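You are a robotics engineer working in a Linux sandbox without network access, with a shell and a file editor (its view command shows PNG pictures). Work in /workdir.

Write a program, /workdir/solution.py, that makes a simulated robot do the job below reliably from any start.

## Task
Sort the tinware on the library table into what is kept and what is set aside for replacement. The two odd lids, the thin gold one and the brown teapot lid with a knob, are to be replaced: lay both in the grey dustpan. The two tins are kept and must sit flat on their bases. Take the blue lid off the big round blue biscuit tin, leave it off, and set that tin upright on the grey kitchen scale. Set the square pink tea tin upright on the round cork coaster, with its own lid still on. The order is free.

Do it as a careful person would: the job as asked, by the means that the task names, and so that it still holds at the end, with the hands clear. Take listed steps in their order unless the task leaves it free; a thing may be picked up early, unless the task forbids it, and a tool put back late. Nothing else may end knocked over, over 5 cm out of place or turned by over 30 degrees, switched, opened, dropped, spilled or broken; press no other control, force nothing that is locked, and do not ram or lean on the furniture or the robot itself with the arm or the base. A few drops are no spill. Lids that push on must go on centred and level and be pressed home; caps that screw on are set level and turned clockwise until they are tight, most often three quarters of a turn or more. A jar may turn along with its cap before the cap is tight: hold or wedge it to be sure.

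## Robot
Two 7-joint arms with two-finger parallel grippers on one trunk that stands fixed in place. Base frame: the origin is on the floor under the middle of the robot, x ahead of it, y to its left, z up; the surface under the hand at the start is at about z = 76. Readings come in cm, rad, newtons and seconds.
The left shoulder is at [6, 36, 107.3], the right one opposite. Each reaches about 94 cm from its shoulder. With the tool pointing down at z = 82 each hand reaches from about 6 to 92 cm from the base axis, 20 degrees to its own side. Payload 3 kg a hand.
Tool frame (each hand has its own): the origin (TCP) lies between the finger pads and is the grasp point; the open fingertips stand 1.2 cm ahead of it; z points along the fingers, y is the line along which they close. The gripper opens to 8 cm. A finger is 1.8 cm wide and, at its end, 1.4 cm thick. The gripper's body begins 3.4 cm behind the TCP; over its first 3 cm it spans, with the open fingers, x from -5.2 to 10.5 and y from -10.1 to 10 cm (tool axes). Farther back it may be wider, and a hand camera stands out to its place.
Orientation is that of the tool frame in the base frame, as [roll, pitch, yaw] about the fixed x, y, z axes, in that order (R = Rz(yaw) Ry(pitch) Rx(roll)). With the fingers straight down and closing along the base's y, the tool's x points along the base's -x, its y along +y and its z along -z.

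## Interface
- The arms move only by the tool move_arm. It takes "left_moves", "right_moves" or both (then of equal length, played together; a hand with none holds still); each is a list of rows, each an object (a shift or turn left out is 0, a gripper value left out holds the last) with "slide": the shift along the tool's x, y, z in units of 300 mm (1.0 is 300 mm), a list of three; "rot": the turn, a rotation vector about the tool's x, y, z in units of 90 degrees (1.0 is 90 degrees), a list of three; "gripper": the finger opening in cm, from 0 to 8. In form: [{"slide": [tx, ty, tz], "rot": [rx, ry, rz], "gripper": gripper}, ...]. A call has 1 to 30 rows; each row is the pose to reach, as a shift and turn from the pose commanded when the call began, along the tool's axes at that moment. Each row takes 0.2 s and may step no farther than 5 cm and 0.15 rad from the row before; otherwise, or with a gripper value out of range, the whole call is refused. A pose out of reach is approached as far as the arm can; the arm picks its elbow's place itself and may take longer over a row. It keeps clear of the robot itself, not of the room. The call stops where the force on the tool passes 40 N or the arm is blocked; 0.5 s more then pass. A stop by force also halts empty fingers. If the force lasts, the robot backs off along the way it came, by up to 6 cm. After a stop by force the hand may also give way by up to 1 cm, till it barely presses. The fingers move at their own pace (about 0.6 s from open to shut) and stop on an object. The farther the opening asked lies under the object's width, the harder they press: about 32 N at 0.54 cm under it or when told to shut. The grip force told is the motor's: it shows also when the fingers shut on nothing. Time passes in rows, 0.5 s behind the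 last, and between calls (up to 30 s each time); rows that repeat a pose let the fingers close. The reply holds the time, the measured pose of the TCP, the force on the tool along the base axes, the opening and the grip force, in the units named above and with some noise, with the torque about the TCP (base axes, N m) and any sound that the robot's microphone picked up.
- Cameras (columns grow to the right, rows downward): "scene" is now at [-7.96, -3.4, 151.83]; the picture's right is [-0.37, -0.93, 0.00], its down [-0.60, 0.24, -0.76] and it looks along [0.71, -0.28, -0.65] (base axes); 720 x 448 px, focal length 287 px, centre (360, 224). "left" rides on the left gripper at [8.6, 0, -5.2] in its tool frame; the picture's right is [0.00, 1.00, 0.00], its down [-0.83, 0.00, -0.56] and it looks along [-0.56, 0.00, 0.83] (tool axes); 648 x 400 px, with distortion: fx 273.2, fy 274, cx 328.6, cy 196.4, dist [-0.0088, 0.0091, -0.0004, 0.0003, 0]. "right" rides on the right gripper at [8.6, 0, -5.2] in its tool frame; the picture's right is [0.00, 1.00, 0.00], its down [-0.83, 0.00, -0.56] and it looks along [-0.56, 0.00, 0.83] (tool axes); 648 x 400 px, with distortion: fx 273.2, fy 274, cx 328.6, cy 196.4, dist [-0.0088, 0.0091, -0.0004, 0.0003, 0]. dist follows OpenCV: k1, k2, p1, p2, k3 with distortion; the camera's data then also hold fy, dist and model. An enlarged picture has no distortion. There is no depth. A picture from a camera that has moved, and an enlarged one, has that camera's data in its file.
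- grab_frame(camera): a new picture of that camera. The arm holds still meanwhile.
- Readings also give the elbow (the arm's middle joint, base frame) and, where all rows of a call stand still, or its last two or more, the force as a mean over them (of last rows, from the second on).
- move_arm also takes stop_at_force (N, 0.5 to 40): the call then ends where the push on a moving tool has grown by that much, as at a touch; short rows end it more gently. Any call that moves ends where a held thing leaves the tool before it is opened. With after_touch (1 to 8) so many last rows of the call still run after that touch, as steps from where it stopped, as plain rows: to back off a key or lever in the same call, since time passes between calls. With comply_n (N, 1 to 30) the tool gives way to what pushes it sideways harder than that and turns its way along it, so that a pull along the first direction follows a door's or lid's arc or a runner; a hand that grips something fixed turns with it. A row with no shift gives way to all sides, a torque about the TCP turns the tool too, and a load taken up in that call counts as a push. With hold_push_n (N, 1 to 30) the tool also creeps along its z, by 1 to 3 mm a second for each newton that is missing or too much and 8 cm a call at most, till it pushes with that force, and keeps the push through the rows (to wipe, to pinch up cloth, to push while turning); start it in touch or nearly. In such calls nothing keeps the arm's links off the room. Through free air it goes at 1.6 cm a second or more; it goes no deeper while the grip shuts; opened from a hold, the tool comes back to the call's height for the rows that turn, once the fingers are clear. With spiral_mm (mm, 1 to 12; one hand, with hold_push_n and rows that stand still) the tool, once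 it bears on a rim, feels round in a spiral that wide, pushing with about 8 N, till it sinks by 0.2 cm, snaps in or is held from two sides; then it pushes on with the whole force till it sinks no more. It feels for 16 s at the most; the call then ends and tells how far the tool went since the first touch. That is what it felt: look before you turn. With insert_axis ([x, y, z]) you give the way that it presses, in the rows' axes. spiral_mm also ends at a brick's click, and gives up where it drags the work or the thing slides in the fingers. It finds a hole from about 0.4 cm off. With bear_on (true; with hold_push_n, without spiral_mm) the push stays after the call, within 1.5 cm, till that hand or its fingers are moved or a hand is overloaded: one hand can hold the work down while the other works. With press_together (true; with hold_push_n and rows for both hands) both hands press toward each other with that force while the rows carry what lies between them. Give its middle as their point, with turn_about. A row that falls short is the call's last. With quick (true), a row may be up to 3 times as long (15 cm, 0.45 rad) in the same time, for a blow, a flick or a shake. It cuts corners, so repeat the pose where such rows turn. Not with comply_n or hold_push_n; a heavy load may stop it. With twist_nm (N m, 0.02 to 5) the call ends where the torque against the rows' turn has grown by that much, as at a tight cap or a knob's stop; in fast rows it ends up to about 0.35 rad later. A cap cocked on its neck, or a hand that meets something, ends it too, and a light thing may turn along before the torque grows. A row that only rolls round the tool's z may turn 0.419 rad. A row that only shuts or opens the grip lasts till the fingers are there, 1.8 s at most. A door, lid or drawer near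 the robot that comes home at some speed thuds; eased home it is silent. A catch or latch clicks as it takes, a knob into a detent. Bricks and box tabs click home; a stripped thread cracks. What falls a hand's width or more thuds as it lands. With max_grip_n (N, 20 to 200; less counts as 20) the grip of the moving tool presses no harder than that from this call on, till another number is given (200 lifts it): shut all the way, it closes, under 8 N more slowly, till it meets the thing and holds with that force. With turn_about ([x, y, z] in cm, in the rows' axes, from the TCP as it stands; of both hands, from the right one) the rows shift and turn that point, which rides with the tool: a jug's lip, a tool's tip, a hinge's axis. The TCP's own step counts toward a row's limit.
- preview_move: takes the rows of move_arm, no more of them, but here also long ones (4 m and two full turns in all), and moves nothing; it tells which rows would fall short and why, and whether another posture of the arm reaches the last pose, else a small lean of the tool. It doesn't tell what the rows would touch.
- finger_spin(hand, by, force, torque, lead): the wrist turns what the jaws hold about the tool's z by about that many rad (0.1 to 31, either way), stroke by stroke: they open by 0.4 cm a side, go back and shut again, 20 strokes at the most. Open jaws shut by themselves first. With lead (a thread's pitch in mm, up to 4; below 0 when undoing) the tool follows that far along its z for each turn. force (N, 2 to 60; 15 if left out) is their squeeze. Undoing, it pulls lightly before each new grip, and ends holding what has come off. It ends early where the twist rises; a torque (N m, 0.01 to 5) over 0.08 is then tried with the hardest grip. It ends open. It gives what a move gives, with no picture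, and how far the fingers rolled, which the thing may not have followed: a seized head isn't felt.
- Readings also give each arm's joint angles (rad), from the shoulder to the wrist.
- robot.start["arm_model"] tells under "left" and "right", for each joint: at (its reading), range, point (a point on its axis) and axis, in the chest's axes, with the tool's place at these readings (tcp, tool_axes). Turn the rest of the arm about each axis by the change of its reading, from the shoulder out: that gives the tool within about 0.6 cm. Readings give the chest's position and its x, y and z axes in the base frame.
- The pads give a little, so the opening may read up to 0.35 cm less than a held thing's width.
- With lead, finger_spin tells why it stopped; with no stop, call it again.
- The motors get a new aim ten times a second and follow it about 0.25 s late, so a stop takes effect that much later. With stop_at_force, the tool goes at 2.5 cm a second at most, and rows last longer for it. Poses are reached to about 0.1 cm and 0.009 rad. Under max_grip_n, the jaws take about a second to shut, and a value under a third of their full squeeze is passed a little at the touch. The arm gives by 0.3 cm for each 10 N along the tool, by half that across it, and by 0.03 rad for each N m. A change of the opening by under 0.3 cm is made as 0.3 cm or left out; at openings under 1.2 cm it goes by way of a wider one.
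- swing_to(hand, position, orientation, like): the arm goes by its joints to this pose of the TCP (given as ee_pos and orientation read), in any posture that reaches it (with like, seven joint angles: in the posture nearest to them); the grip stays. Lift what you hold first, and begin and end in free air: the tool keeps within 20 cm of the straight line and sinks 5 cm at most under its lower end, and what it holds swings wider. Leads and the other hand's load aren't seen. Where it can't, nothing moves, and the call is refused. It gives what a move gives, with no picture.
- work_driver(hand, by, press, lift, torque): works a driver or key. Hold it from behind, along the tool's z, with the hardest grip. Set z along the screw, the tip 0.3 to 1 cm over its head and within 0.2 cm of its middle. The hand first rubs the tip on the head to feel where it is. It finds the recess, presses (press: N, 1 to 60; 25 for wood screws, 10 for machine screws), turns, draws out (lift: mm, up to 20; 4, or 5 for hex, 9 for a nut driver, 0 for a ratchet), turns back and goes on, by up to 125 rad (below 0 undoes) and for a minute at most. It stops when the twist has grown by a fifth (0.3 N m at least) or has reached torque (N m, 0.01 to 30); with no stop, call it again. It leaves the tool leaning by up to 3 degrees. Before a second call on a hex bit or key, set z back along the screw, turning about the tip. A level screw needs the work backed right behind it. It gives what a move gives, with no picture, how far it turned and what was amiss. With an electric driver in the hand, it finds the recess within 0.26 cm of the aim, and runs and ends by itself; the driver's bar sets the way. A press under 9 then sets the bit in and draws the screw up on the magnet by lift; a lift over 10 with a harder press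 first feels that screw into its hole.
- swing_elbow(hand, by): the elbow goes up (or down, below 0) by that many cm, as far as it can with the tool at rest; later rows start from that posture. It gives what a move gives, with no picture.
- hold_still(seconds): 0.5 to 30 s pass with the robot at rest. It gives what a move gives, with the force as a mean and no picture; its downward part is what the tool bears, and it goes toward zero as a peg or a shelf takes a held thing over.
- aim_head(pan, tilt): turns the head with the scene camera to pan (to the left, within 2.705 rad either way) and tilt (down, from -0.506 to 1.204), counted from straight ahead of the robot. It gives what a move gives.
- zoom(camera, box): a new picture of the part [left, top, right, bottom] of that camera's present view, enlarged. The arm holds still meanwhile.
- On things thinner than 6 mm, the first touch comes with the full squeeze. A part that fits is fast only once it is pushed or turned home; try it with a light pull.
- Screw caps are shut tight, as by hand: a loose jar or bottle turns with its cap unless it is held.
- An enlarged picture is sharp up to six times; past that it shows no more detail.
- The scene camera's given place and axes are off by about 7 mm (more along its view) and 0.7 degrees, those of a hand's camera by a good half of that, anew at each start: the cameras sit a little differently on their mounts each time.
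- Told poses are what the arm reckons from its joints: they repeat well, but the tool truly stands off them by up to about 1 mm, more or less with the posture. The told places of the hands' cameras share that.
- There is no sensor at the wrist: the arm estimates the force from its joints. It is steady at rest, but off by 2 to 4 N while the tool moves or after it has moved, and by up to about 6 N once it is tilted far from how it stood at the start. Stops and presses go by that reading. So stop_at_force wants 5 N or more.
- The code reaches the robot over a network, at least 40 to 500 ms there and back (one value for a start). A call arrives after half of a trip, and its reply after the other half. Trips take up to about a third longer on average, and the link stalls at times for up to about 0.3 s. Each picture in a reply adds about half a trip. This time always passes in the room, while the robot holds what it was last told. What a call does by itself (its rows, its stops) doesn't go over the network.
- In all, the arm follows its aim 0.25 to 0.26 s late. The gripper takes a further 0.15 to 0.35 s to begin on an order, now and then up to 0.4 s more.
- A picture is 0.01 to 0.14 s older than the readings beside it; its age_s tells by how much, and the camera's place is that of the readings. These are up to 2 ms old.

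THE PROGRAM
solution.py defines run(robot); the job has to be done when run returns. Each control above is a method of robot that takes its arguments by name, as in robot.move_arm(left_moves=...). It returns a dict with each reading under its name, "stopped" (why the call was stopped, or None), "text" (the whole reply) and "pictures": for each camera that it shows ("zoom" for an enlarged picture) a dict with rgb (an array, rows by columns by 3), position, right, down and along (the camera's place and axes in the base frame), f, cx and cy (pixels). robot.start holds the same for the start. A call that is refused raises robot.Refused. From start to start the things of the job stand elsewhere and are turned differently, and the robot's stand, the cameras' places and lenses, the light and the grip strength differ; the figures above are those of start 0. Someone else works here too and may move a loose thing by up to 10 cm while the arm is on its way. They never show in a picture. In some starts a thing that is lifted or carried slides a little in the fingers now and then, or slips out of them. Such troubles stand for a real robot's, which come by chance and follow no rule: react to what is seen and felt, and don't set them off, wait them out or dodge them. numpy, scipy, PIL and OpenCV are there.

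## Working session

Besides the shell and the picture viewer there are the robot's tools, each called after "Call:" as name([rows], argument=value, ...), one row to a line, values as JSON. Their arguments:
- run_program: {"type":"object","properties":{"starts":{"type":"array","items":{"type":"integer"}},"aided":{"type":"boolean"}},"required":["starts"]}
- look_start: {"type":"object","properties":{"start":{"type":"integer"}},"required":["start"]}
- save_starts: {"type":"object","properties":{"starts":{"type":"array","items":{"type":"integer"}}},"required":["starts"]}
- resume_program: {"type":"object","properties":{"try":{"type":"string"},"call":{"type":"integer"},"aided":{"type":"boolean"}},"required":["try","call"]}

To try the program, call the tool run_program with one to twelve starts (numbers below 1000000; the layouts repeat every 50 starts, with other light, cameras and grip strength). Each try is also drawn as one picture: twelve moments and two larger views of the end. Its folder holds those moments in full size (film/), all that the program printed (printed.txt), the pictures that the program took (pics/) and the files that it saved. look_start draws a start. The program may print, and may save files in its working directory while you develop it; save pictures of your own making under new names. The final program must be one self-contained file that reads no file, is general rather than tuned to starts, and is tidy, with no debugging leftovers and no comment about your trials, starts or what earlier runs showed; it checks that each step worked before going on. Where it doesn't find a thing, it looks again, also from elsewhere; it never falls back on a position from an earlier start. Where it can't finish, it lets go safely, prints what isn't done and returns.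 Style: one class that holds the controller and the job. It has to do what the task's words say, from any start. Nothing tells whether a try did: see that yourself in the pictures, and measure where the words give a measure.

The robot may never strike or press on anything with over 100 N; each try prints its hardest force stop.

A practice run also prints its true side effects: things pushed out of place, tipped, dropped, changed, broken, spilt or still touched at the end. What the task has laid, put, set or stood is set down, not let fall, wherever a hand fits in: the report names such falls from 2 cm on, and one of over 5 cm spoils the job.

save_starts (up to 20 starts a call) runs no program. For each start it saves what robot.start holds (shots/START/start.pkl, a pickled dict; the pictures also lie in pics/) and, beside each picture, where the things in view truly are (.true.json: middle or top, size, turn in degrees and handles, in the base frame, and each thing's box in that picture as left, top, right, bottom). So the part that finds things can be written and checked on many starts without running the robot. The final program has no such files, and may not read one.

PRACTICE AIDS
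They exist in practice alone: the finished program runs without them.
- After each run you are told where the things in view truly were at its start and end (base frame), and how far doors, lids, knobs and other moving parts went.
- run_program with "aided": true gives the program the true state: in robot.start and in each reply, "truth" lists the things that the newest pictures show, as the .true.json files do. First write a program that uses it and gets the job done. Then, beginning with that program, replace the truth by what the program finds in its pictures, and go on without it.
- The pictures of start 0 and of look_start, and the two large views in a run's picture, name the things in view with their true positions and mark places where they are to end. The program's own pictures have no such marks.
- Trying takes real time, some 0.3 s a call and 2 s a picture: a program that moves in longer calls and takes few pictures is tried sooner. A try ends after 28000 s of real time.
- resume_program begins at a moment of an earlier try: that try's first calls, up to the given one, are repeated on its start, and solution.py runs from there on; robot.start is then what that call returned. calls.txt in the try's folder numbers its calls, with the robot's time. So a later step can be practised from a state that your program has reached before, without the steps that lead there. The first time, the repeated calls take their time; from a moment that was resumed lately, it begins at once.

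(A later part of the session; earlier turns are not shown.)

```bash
        xy = np.stack(np.meshgrid(line, line), -1).reshape(-1, 2) + middle
        xy = xy[(xy[:, 0] > 18) & (xy[:, 0] < 102) & (np.abs(xy[:, 1]) < 62)]
        poses = np.c_[xy, self.rest_height(name, xy), np.zeros((len(xy), 3))]
        if name in PERIODS:
            probes = self.raised(0.7 * min(length, width) * self.way(np.arange(12) * np.pi / 6), centre[2])
            share = np.max([np.prod(self.sample(view, view[colour], poses[:, None, :3] + probes), 0).mean(1)
                            for view in views], 0)
            turns = np.outer(np.arange(0, PERIODS[name], np.pi / 18), np.eye(6)[3])
            poses = (poses[np.argsort(-share)[:500], None] + turns).reshape(-1, 6)
        scores = np.concatenate([self.score(name, views, poses[first:first + 3000], 0.6 * step)
                                 for first in range(0, len(poses), 3000)])
        likeliest = []
        for _ in range(3):
            pose = poses[scores.argmax()]
            likeliest.append(self.polish(name, views, pose, step))
            near = np.linalg.norm(poses[:, :2] - pose[:2], axis=1) < 2.5
            scores[near & (np.cos(poses[:, 3] - pose[3]) > 0)] = -1
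        return likeliest

    def find(self, name, views, middle, span):
        """Look for a thing and note its pose; a fainter match will do where it is expected."""
        views = [self.prepared(name, view) for view in views]
        poses = self.scan(name, views, middle, span)
        known = self.at.get(name)
        if known is not None:
            poses.append(self.polish(name, views, known, 0.5))
        scores = [self.score(name, views, pose)[0] for pose in poses]
        stayed = known is not None and scores[-1] > 0.3 and np.linalg.norm(poses[-1][:2] - known[:2]) < 1.5
        best = -1 if stayed and scores[-1] > max(scores) - 0.1 else np.argmax(scores)
        if scores[best] > (0.6 if name == SCALE else 0.5):
            self.at[name] = poses[best]
        elif not stayed:
            return False
        self.missing.discard(name)
        return True

    def search(self, name):
        """Look with a hand's camera where the thing was last, and then all over the table."""
        spots = [np.array([x, y]) for x in (66.0, 40.0) for y in (0.0, -32.0, 32.0)]
        for spot in ([self.at[name][:2]] if name in self.at else []) + spots:
            hand = "left" if spot[1] > -5 else "right"
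            out = spot - [6, 36 * HANDS[hand]]
            yaw = np.arctan2(out[1], out[0])
            self.travel(hand, np.r_[spot - 4 * self.way(yaw), CRUISE + 3, yaw, 0])
            view = self.hand_view(hand)
            self.park(hand)
            if self.find(name, [view], spot, 24):
                return

    def survey(self):
        """Find every thing anew, and map whatever else stands on the table."""
        for hand in HANDS:
            self.park(hand)
        views = self.head_views()
        lost = set(self.missing)
        for name in OUTLINES:
            if not self.find(name, views, (60, 0), 62):
                self.missing.add(name)
        for name in OUTLINES:
            if name in self.missing - lost and not self.covered(name):
                self.search(name)
        self.missing -= {name for name in self.missing if self.covered(name)}
        self.map_clutter(views)

    def covered(self, name):
        """Whether the thing is a base that lies hidden under what was set on it."""
        return any(JOB[load] == name and load in self.set_down and self.apart(load, name) < 3
                   for load in (TIN, TEA))

    # ------------------------------------------------------------------ planning

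    def map_clutter(self, views):
        """Over each place, the height up to which no view shows bare wood or a known thing."""
        masks = []
        for view in views:
            bare = cv2.medianBlur(cv2.inRange(view["tone"], *COLOURS["wood"]), 5)
            for name in set(self.at) - self.missing:
                self.paint(view, bare, self.solid(name, 1.0), 255)
            _, labels, stats, _ = cv2.connectedComponentsWithStats(bare)
            masks.append(np.uint8((bare > 0) & (stats[labels, cv2.CC_STAT_AREA] > 2500)))
        self.clutter = np.full(GRID.shape[:2], TABLE)
        filled = True
        for height in range(26):
            sights = [self.sample(view, mask, self.raised(GRID, TABLE + height))
                      for view, mask in zip(views, masks)]
            filled &= ~np.any([seen & (bare > 0) for bare, seen in sights], 0)
            self.clutter += filled

    def relief(self, without):
        """The height of whatever stands at each place, but for the named thing."""
        heights = self.clutter.copy()
        for name in set(self.at) - self.missing - {without}:
            along, across = self.local(name, GRID)
            across, radius = np.abs(across), np.hypot(along, across)
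            if name == PAN:
                wall = np.where((along < -6.5) | (across > 10.8), np.interp(along, [-3, 13.5], [6.4, 0.8]), 0.4)
                top = np.maximum(wall * ((along > -9) & (along < 13.5) & (across < 12.5)),
                                 6.8 * ((along > -21) & (along < -8) & (across < 1.8)))
            elif name == SCALE:
                top = 2.0 * ((np.abs(along + 1.8) < 11.5) & (across < 9))
            else:
                top = SIZES[name][1] * (radius <= SIZES[name][0])
            if name == COVER:
                top[radius < 1.3] = 3.4
            heights = np.where(top > 0, np.maximum(heights, self.at[name][2] + top), heights)
        return heights

    @staticmethod
    def widened(heights, radius):
        line = np.arange(-int(radius), int(radius) + 1)
        return cv2.dilate(heights, np.uint8(np.hypot(*np.meshgrid(line, line)) <= radius))

    @staticmethod
    def under(heights, points):
        return ndimage.map_coordinates(heights, (points[:, :2] - GRID[0, 0]).T, order=0, mode="nearest")

    def headroom(self, heights, pose, opening):
        tips = [(x, side * (opening / 2 + 1.4), 0.3) for x in (-0.9, 0.9) for side in (-1, 1)]
        points = pose[:3] + (GRIPPER_BODY + tips) @ self.tool_axes(pose).T
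        return (points[:, 2] - self.under(heights, points)).min()

    def holding(self, plan, foot, yaw):
        """The hand's pose when it holds a thing whose foot is at the given place."""
        return np.r_[foot[:3] + self.turned(plan["offset"], yaw), yaw, plan["tilt"]]

    def aside(self, pose, side):
        return pose + np.r_[side * SLIDE * self.way(pose[3]), 0, 0, 0]

    def goals(self, name):
        """The places where the thing's foot may be set down, the best first."""
        if name == COVER:
            room = ndimage.distance_transform_edt(self.relief(COVER) <= TABLE)
            wish = self.at[TIN][:2] + [-6, 24]
            cost = np.linalg.norm(GRID - wish, axis=-1) + 10 * np.maximum(0, 13 - room)
            cost += 100 * (np.linalg.norm(GRID - self.at[TIN][:2], axis=-1) < 22)
            return [np.r_[GRID[np.unravel_index(cost.argmin(), cost.shape)], TABLE]]
        # The tin keeps clear of the tare button, and the lids lie side by side.
        places = {TEA: [(0, 0, 0.6)], TIN: [(0.3, 0.5, 1.8), (-1.0, 1.7, 1.8)]}.get(
            name, [(0.5, 5, 0.35), (0.5, -5, 0.35), (3.5, 6.5, 0.35), (3.5, -6.5, 0.35)])
        base = self.at[JOB[name]]
        goals = [base[:3] + self.turned(place, base[3]) for place in places]
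        other = {POT: GOLD, GOLD: POT}.get(name)
        if other in self.at:
            gaps = [min(9.3, np.linalg.norm(goal[:2] - self.at[other][:2])) for goal in goals]
            goals = [goal for goal, gap in zip(goals, gaps) if gap == max(gaps)]
        return goals

    def plans(self, name):
        """Ways to take the thing and to set it down, each with its cost, the cheapest first."""
        grasp, thing, heights = GRASPS[name], self.at[name], self.relief(name)
        maps = ((self.widened(heights, 1), 20), (self.widened(heights, 3), 0.5))

        def cost(hand, pose):
            crowding = sum(weight * max(0, 0.3 - self.headroom(wide, pose, grasp["opening"]))
                           for wide, weight in maps)
            return crowding + max(self.strain(hand, pose), self.strain(hand, pose + 4 * UP))

        def access(hand, pose):
            sides = (-1, 1) if name == TEA else (0,)
            return min((cost(hand, pose) + cost(hand, self.aside(pose, side)) + side / 4, side) for side in sides)

        ends = np.arange(-12, 12) * np.pi / 12
        starts = self.wrap(thing[3], np.pi / 2) + np.arange(-2, 3) * np.pi / 2 if name == TEA else ends
        sides = (-1, 1) if grasp["radius"] else (0,)
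        plans = []
        for hand, side, tilt in itertools.product(HANDS, sides, (0, -0.4, 0.4) if name == POT else (0,)):
            plan = {"hand": hand, "tilt": tilt,
                    "offset": np.array([0, side * grasp["radius"], grasp["height"] + abs(tilt) / 2])}
            poses = [self.holding(plan, thing, yaw) for yaw in starts]
            takes = np.array([access(hand, pose) for pose in poses])
            if name == GOLD and self.apart(GOLD, COVER) < 10:
                # A finger that came down on the overhanging side would tip the lid.
                takes[:, 0] += [10 * max(0, np.linalg.norm(pose[:2] - self.at[COVER][:2]) - 8.8) for pose in poses]
            for rank, goal in enumerate(self.goals(name)):
                leaves = np.array([access(hand, self.holding(plan, goal, yaw)) for yaw in ends])
                total = takes[:, :1] + leaves[:, 0] + 0.8 * np.abs(starts[:, None] - ends)
                i, j = np.unravel_index(total.argmin(), total.shape)
                plans.append(dict(plan, cost=total[i, j] + 8 * abs(tilt) + rank, goal=goal, start=starts[i],
                                  end=ends[j], entry=takes[i, 1], exit=leaves[j, 1]))
        return sorted(plans, key=lambda plan: plan["cost"])

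    def choose(self, name):
        """The cheapest plan that the arm can follow, or None."""
        for plan in self.plans(name)[:8]:
            hand = plan["hand"]
            take, leave = self.holding(plan, self.at[name], plan["start"]), self.holding(plan, plan["goal"], plan["end"])
            entry, exit_ = self.aside(take, plan["entry"]), self.aside(leave, plan["exit"])
            above = [self.within_reach(hand, np.r_[pose[:2], CRUISE, pose[3:]])
                     for pose in ((self.aim[hand] + entry) / 2, entry, (take + leave) / 2, exit_)]
            path = [*above[:2], entry, take, above[2] - 12 * UP, leave, exit_, above[3]]
            preview = self.robot.preview_move(**{hand + "_moves": [self.row(hand, pose) for pose in path]})
            if "short" not in preview["text"]:
                return plan
        return None

    def route(self, name, plan):
        """Poses that carry the thing to its goal as low as the things on the way allow."""
        hand, heights, clearance = plan["hand"], self.relief(name), GRASPS[name]["clearance"]
        floor, walls = self.widened(heights, SIZES[name][0] + 1.2), self.widened(heights, 1.5)
        here = self.aim[hand]
        start = here[:3] - self.turned(plan["offset"], here[3])
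        line = (plan["goal"] - start)[:2]
        length = np.linalg.norm(line)
        routes = []
        for bend in (0, -6, 6, -12, 12, -20, 20):
            share = np.linspace(0, 1, int((length + 2 * abs(bend)) / 2) + 3)
            xy = start[:2] + np.outer(share, line)
            xy += np.outer(bend * np.sin(np.pi * share), [-line[1], line[0]]) / max(length, 1)
            feet = np.c_[xy, self.under(floor, xy) + clearance]
            feet[[0, -1], 2] = start[2], plan["goal"][2] + clearance
            poses = np.array([self.holding(plan, foot, here[3] + part * (plan["end"] - here[3]))
                              for foot, part in zip(feet, share)])
            poses[1:-1, 2] += [max(0, 1 - self.headroom(walls, pose, 0)) for pose in poses[1:-1]]
            gaps = np.abs(np.subtract.outer(*[np.arange(len(share))] * 2))
            poses[:, 2] = (poses[:, 2] - 2.0 * np.maximum(0, gaps - 1)).max(1)
            cost = (poses[:, 2] - plan["offset"][2] - TABLE + 1).sum() + 50 * np.maximum(0, 28 - xy[:, 0]).sum()
            routes.append((cost + sum(max(0, self.strain(hand, pose) - 3) for pose in poses), poses))
        return min(routes, key=lambda route: route[0])[1]

    # ------------------------------------------------------------------ handling

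    def approach(self, name, plan):
        """Come down on the thing, looking twice; tell whether the fingers are round it."""
        hand, planned = plan["hand"], self.at[name].copy()

        def grasp_pose():
            thing = self.at[name]
            yaw = plan["start"] + (self.wrap(thing[3] - plan["start"], np.pi / 2) if name == TEA else 0)
            lean = (self.thing_axes(thing * [1, 1, 1, 0, 1, 1]) - np.eye(3)) @ self.turned(plan["offset"], yaw)
            return self.holding(plan, thing[:3] + lean, yaw)

        self.grip(hand, GRASPS[name]["opening"])
        if not self.travel(hand, grasp_pose() + 14 * UP):
            return False
        views = [self.prepared(name, self.hand_view(hand))]
        if not self.find(name, views, planned[:2], 12) or np.linalg.norm(self.at[name][:2] - planned[:2]) > 1.5:
            return False
        if not self.move(hand, self.aside(grasp_pose(), plan["entry"]) + 6 * UP, pace=2):
            return False
        views.append(self.prepared(name, self.hand_view(hand)))
        level = self.polish(name, views, self.at[name], 0.4)
        leaning = self.polish(name, views, level, 0.8, free=True)
        askew = abs(leaning[2] - level[2]) > 0.9 or np.hypot(*leaning[4:]) > 0.15
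        better = self.score(name, views, leaning)[0] > self.score(name, views, level)[0] + 0.1
        self.at[name] = leaning if askew and better else level
        if min(self.score(name, [view], self.at[name])[0] for view in views) < 0.28:
            return False
        pose = grasp_pose()
        entry = self.aside(pose, plan["entry"])
        if not self.move(hand, np.r_[entry[:2], self.aim[hand][2], entry[3:]], pace=1):
            return False
        if name in (GOLD, COVER):
            # These are shallow to take, so the fingertips feel for their tops.
            return abs(self.touch(hand, pose[2], 0.9)) < 0.8 and self.move(hand, self.aim[hand] + 0.12 * UP)
        return self.move(hand, entry, pose, pace=0.4, guard=7)

    def in_hand(self, name, plan):
        """Tell whether the thing is held, and note in the plan how it hangs in the fingers."""
        hand = plan["hand"]
        least, most = GRASPS[name]["widths"]
        if not least < self.reading[hand + "_width"] < most:
            return False
        here = self.sensed(hand)
        self.at[name] = np.r_[here[:3] - self.turned(plan["offset"], here[3]), here[3], 0, 0]
        if name not in (GOLD, TIN):
            return True
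        views = [self.prepared(name, self.hand_view(hand))]
        pose = self.polish(name, views, self.at[name], 0.7, free=name == GOLD)
        if self.score(name, views, pose)[0] < 0.25:
            return name == TIN
        plan["offset"][:2] = self.turned(here[:3] - pose[:3], -here[3])[:2]
        return True

    def carry(self, name, plan):
        """Bring the held thing over its goal; tell whether it got there."""
        hand = plan["hand"]
        poses = self.route(name, plan)
        for leg in np.array_split(poses, len(poses) // 8 + 1):
            # A tin that sags in the pinch spreads the fingers, and needs more height.
            sag = max(0, 11 * (self.reading[hand + "_width"] - 0.35)) if name == TIN else 0
            if not self.move(hand, *(leg + sag * UP), pace=1.6 if name == TIN else 3.0, sink=1.0):
                return False
        return True

    def lower(self, name, plan):
        """Bring the held thing down onto its goal; tell whether it rests there."""
        hand = plan["hand"]
        pose = self.holding(plan, plan["goal"], plan["end"])
        self.move(hand, np.r_[pose[:2], self.aim[hand][2], pose[3:]], pace=0.5, guard=8)
        return np.linalg.norm(self.aim[hand][:2] - pose[:2]) < 1.5 and self.touch(hand, pose[2], 1.3) < 1.5

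    def let_go(self, name, hand, side):
        """Open the fingers and take the hand clear."""
        self.grip(hand, GRASPS[name]["opening"])
        if name == TEA:
            self.move(hand, self.aside(self.aim[hand], side), pace=0.6)
        self.move(hand, self.aim[hand] + 4.5 * UP, pace=1)

    def transfer(self, name):
        """One try at taking a thing to its place; however it goes, the hand ends empty and clear."""
        plan = self.choose(name)
        if plan is None:
            return
        hand = plan["hand"]
        if not self.approach(name, plan):
            if name == TEA and self.aim[hand][2] < self.at[TEA][2] + 12:
                self.move(hand, self.aside(self.aim[hand], plan["entry"]), pace=0.6, guard=10)
            return
        self.set_down.discard(name)
        self.grip(hand, 0)
        least, most = GRASPS[name]["widths"]
        if not least < self.reading[hand + "_width"] < most:
            return self.let_go(name, hand, plan["entry"])
        lift = 3.0 if name == COVER else GRASPS[name]["clearance"]
        arrived = (self.move(hand, self.aim[hand] + lift * UP, pace=0.4) and self.in_hand(name, plan)
                   and self.carry(name, plan) and self.in_hand(name, plan) and self.lower(name, plan))
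        if arrived:
            self.set_down.add(name)
            self.at[name] = np.r_[plan["goal"], plan["end"], 0, 0]
        elif self.in_hand(name, plan) or name == TEA:
            self.touch(hand, self.rest_height(name, self.at[name][:2]) + plan["offset"][2], 1.3)
        self.let_go(name, hand, plan["exit"])

    # ------------------------------------------------------------------ the job

    def in_place(self, name):
        if name in self.missing or JOB[name] in self.missing:
            return False
        if name == COVER:
            return self.apart(COVER, TIN) > 19
        along, across = self.local(JOB[name], self.at[name][:2])
        if JOB[name] == PAN:
            return -4 < along < 5.5 and abs(across) < 8
        return np.hypot(along, across) < (1.3 if name == TEA else 3.0)

    def ready(self, name):
        """Whether all that the step needs is found, and nothing lies on the thing."""
        if self.missing & {name, JOB[name] or TIN}:
            return False
        load = {COVER: GOLD, TIN: COVER}.get(name)
        return load not in self.at or self.apart(load, name) > 10

    def run(self):
        tries = dict.fromkeys(JOB, 0)
        self.calibrate()
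        while True:
            self.survey()
            steps = [name for name in JOB if tries[name] < TRIES and self.ready(name)
                     and not (name in self.set_down and self.in_place(name))]
            if not steps:
                break
            tries[steps[0]] += 1
            self.transfer(steps[0])
        undone = [f"the {name} is not " + (f"in its place on the {base}" if base else "off its tin")
                  for name, base in JOB.items() if not self.in_place(name)]
        print("Not done: " + "; ".join(undone) if undone else "The tinware is sorted.")


def run(robot):
    TinwareSorter(robot).run()
E
cat > dev/tail.py <<'E'


# ---- development tail: logging only
import json as _json, time as _time, traceback as _tb
_KEY={'wax tin lid':GOLD,'teapot lid':POT,'biscuit tin':TIN,'tea tin':TEA,'dustpan':PAN,'kitchen scale pan':SCALE,'coaster':COASTER}
def _log(*a):
    with open('log.txt','a') as f: print(*a,file=f)
def _r(x,n=2): return np.round(np.asarray(x,float),n).tolist()
class _Spy:
    def __init__(s,robot):
        s.r=robot; s.start=robot.start; s.Refused=robot.Refused; s.n=0; s.truth={}; s.pics={}; s.busy=None; s.tag=''; s.note(robot.start)
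    def note(s,r):
        for t in r.get('truth',[]):
            n=t['name']
            if n=='dustpan' and 'top' not in t: continue
            k=(COVER if t['size'][0]>15 else 'tealid') if n=='lid' else _KEY.get(n)
            if not k: continue
            p=np.r_[t['top'][:2],TABLE] if 'top' in t else np.r_[t['centre'][:2],t['foot_top_z'][0]]
            p=np.r_[p,np.radians(t['yaw'])+(np.pi/2 if k==SCALE else 0),t.get('tilt',0)]
            if k in s.truth and k not in(s.busy,'tealid') and np.linalg.norm(p[:3]-s.truth[k][:3])>0.6: _log('  !! moved',k,_r(s.truth[k]),_r(p),'call',s.n,s.tag)
            s.truth[k]=p
        if r.get('pictures') and s.n:
            s.pics[s.n]=dict(tag=s.tag,truth={k:v.tolist() for k,v in s.truth.items()},**{k:_r(r[k],4) for k in r if k.endswith(('_ee_pos','_orientation','_width'))}); _json.dump(s.pics,open('truth.json','w'))
    def __getattr__(s,what):
        def call(**kw):
            r=getattr(s.r,what)(**kw); s.n+=1; s.note(r); s.last=r
            if what=='preview_move' and 'short' in r['text']: _log('  preview',r['text'][:200])
            if what=='swing_to': _log('  SWING',kw['hand'],r['stopped'],'call',s.n)
            return r
        return call
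class _Dev(TinwareSorter):
    def err(s,name,p=None):
        t=s.robot.truth.get(name); p=s.at.get(name) if p is None else p
        if t is None or p is None: return 'n/a'
        return _r(p[:3]-t[:3]),*(['yaw',round(np.degrees(s.wrap(p[3]-t[3],PERIODS[name])),1)] if name in PERIODS else []),*(['tilt',t[4]] if t[4] else [])
    def move(s,hand,*path,**kw):
        ok=super().move(hand,*path,**kw)
        if not ok and not(kw.get('guard') and kw.get('pace')==0.1 and 'as much as was asked' in (s.reading['stopped'] or '')):
            _log('  STOP',hand,kw,'at',_r(s.aim[hand]),'to',_r(path[-1]),s.reading['stopped'] or s.reading['text'][:250].replace('\n',' '),'call',s.robot.n,s.robot.tag)
        return ok
    def touch(s,hand,h,sp):
        r=super().touch(hand,h,sp); _log('  touch %.2f'%r); return r
    def fit_mounts(s,m):
        super().fit_mounts(m); _log('mounts',sum(len(p[0][1]) for p in m),*[_r(v) for v in s.mounts.values()])
    def find(s,name,views,middle,span):
        ok=super().find(name,views,middle,span); t=s.robot.truth.get(name)
        sc=s.score(name,[s.prepared(name,v) for v in views],s.at[name])[0] if name in s.at else 0
        s.found.append('%s %.2f'%(name,sc))
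        if not ok or (t is not None and np.linalg.norm(s.at[name][:2]-t[:2])>0.8): _log('  FIND',name,views[0]['camera'],ok,'%.2f'%sc,s.err(name),'call',s.robot.n,s.robot.tag)
        return ok
    def survey(s):
        s.robot.tag='survey'; s.found=[]; super().survey(); s.robot.busy=None; _log('survey t=%.0f call %d'%(s.reading['time'],s.robot.n),', '.join(s.found),s.missing or '')
        cv2.imwrite('relief_%03d.png'%s.robot.n,np.uint8(np.clip((s.relief(None)-TABLE)*12,0,255))[::-1,::-1])
    def choose(s,name):
        p=super().choose(name); _log('plan',name,p and {k:(v if k=='hand' else _r(v)) for k,v in p.items()}); return p
    def approach(s,name,plan):
        s.robot.tag='approach '+name; ok=super().approach(name,plan); _log('  approach',ok,s.err(name),'call',s.robot.n); s.robot.busy=name; return ok
    def in_hand(s,name,plan):
        s.robot.tag='held '+name; ok=super().in_hand(name,plan); h=plan['hand']; here=s.sensed(h)
        _log('  in_hand',ok,'w',s.reading[h+'_width'],'f',s.reading[h+'_grip_force'],_r(plan['offset']),s.err(name,here[:3]-s.turned(plan['offset'],here[3])) if name in(GOLD,TIN) else '','call',s.robot.n); return ok
    def route(s,name,plan):
        P=super().route(name,plan); _log('  route',len(P),'top %.1f'%(P[:,2].max()-plan['offset'][2]-TABLE)); return P
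    def run(s):
        super().run(); T=s.robot.truth
        if all(k in T for k in OUTLINES):
            s.at={k:v for k,v in T.items()}
            _log('END',*['%s %s z%.1f t%d'%(k,_r(s.local(b or TIN,T[k][:2]),1),T[k][2],T[k][4]) for k,b in JOB.items()],'tealid',_r(T['tealid'][:3]-T[TEA][:3]) if 'tealid' in T else '')
def run(robot):
    try: _Dev(_Spy(robot)).run()
    except Exception: _log(_tb.format_exc()); raise
E
cat > dev/mk.sh <<'E'
cd /workdir && cat dev/main.py dev/tail.py > solution.py && python3 -m py_compile solution.py && echo built
E
sh dev/mk.sh
```

```text
built
```

Call:
run_program(starts=[7,13], aided=true)

```text
start 7: the program crashed; ended at 14 s after 5 calls; force stops 0; side effects: none; picture: runs/012_start7/film.png
truly, at the start (base frame, cm): wax tin lid middle [50.2, 9.0, 85.2], turned -90.0 degrees; dustpan top [42.0, -40.6, 76.5], turned -86.0 degrees; teapot lid middle [64.5, -20.8, 78.0], turned -175.0 degrees; biscuit tin middle [57.0, 10.0, 80.2], turned -90.0 degrees; kitchen scale pan top [89.8, -1.0, 77.8], turned -90.0 degrees; tea tin middle [38.3, -3.4, 81.6], turned -128.0 degrees; coaster middle [67.0, -9.0, 76.3], turned -90.0 degrees; lid middle [38.3, -3.4, 86.7], turned -128.0 degrees; lid middle [57.0, 10.0, 84.8], turned -90.0 degrees; dustpan middle [41.8, -36.8, 79.2], turned -86.0 degrees; mug middle [69.0, -36.0, 80.7], turned -70.0 degrees; middle table drawer middle [46.1, -10.0, 65.3], slid to 0.0 (shut 0.0, open 28.1); teaspoon middle [59.0, -47.0, 76.7], turned -85.0 degrees; kitchen scale tare button middle [79.4, -6.5, 77.9], slid to -0.0 (shut 0.0, open 0.2); milk jug middle [85.0, -21.0, 81.0], turned 90.0 degrees; kettle switch middle [81.7, -38.1, 79.8], turned to 0.0 degrees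 (shut 0.0, open 14.0)
truly, at the end (base frame, cm): wax tin lid middle [50.2, 9.0, 85.2], turned -90.0 degrees; dustpan top [42.0, -40.6, 76.5], turned -86.0 degrees; teapot lid middle [64.5, -20.8, 78.0], turned -175.0 degrees; biscuit tin middle [57.0, 10.0, 80.2], turned -90.0 degrees; kitchen scale pan top [89.8, -1.0, 77.8], turned -90.0 degrees; tea tin middle [38.3, -3.4, 81.6], turned -128.0 degrees; coaster middle [67.0, -9.0, 76.3], turned -90.0 degrees; lid middle [38.3, -3.4, 86.7], turned -128.0 degrees; lid middle [57.0, 10.0, 84.8], turned -90.0 degrees; dustpan middle [41.8, -36.8, 79.2], turned -86.0 degrees; teaspoon middle [59.0, -47.0, 76.7], turned -85.0 degrees; book middle [66.0, -68.0, 77.5], turned -179.0 degrees
truly, parts that move: middle table drawer slides from 0 (shut) to 281 (open) mm: 0 at the start, 0 to 0 on the way, 0 at the end; kitchen scale tare button slides from 0 (shut) to 2 (open) mm: -0 at the start, -0 to -0 on the way, -0 at the end; kettle switch turns from 0 (shut) to 14 (open) degrees: 0 at the start, 0 to 0 on the way, 0 at the end
Traceback (most recent call last):
  File "solution.py", line 880, in run
    try: _Dev(_Spy(robot)).run()
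         ~~~~~~~~~~~~~~~~~~~~~^^
  File "solution.py", line 875, in run
    super().run(); T=s.robot.truth
    ~~~~~~~~~~~^^
  File "solution.py", line 796, in run
    self.calibrate()
    ~~~~~~~~~~~~~~^^
  File "solution.py", line 331, in calibrate
    views.append(self.hand_view(hand))
                 ~~~~~~~~~~~~~~^^^^^^
  File "solution.py", line 282, in hand_view
    return self.develop(hand, self.reading["pictures"][hand])
           ~~~~~~~~~~~~^^^^^^^^^^^^^^^^^^^^^^^^^^^^^^^^^^^^^^
  File "solution.py", line 268, in develop
    pose, half = self.sensed(camera), self.reading[camera + "_width"] / 2
                 ~~~~~~~~~~~^^^^^^^^
  File "solution.py", line 162, in sensed
    axes = Rotation.from_euler("xyz", self.reading[hand + "_orientation"]).as_matrix()
                                      ~~~~~~~~~~~~^^^^^^^^^^^^^^^^^^^^^^^
KeyError: 'left_orientation'

start 13: the program crashed; ended at 14 s after 5 calls; force stops 0; side effects: none; picture: runs/012_start13/film.png
truly, at the start (base frame, cm): wax tin lid middle [50.2, 19.0, 85.2], turned -90.0 degrees; dustpan top [39.2, -35.4, 76.5], turned 89.0 degrees; teapot lid middle [67.3, -11.4, 78.0], turned -94.0 degrees; biscuit tin middle [57.0, 20.0, 80.2], turned -90.0 degrees; kitchen scale pan top [89.8, 9.0, 77.8], turned -90.0 degrees; tea tin middle [52.3, 2.7, 81.6], turned 0.0 degrees; coaster middle [69.7, 1.7, 76.3], turned 0.0 degrees; lid middle [57.0, 20.0, 84.8], turned -90.0 degrees; mug middle [69.0, -26.0, 80.7], turned -70.0 degrees; lid middle [52.3, 2.7, 86.7], turned 0.0 degrees; kettle lid middle [92.4, -25.6, 97.5], turned to -0.0 degrees (shut 0.0, open 82.0); teaspoon middle [59.0, -37.0, 76.7], turned -85.0 degrees; kettle switch middle [81.7, -28.1, 79.8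], turned to 0.0 degrees (shut 0.0, open 14.0); mug middle [74.0, -40.0, 80.7], turned -120.0 degrees; milk jug middle [85.0, -11.0, 81.0], turned 90.0 degrees; dustpan middle [39.1, -39.2, 79.2], turned 89.0 degrees
truly, at the end (base frame, cm): wax tin lid middle [50.2, 19.0, 85.2], turned -90.0 degrees; dustpan top [39.2, -35.4, 76.5], turned 89.0 degrees; teapot lid middle [67.3, -11.4, 78.0], turned -94.0 degrees; biscuit tin middle [57.0, 20.0, 80.2], turned -90.0 degrees; kitchen scale pan top [89.8, 9.0, 77.8], turned -90.0 degrees; tea tin middle [52.3, 2.7, 81.6], turned 0.0 degrees; coaster middle [69.7, 1.7, 76.3], turned 0.0 degrees; lid middle [52.3, 2.7, 86.7], turned 0.0 degrees; lid middle [57.0, 20.0, 84.8], turned -90.0 degrees; dustpan middle [39.1, -39.2, 79.2], turned 89.0 degrees; water jug middle [68.0, -79.0, 86.5], turned 70.0 degrees; book middle [66.0, -58.0, 77.5], turned -179.0 degrees
truly, parts that move: kettle lid turns from 0 (shut) to 82 (open) degrees: -0 at the start, -0 to -0 on the way, -0 at the end; kettle switch turns from 0 (shut) to 14 (open) degrees: 0 at the start, 0 to 0 on the way, 0 at the end
Traceback (most recent call last):
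  File "solution.py", line 880, in run
    try: _Dev(_Spy(robot)).run()
         ~~~~~~~~~~~~~~~~~~~~~^^
  File "solution.py", line 875, in run
    super().run(); T=s.robot.truth
    ~~~~~~~~~~~^^
  File "solution.py", line 796, in run
    self.calibrate()
    ~~~~~~~~~~~~~~^^
  File "solution.py", line 331, in calibrate
    views.append(self.hand_view(hand))
                 ~~~~~~~~~~~~~~^^^^^^
  File "solution.py", line 282, in hand_view
    return self.develop(hand, self.reading["pictures"][hand])
           ~~~~~~~~~~~~^^^^^^^^^^^^^^^^^^^^^^^^^^^^^^^^^^^^^^
  File "solution.py", line 268, in develop
    pose, half = self.sensed(camera), self.reading[camera + "_width"] / 2
                 ~~~~~~~~~~~^^^^^^^^
  File "solution.py", line 162, in sensed
    axes = Rotation.from_euler("xyz", self.reading[hand + "_orientation"]).as_matrix()
                                      ~~~~~~~~~~~~^^^^^^^^^^^^^^^^^^^^^^^
KeyError: 'left_orientation'
```

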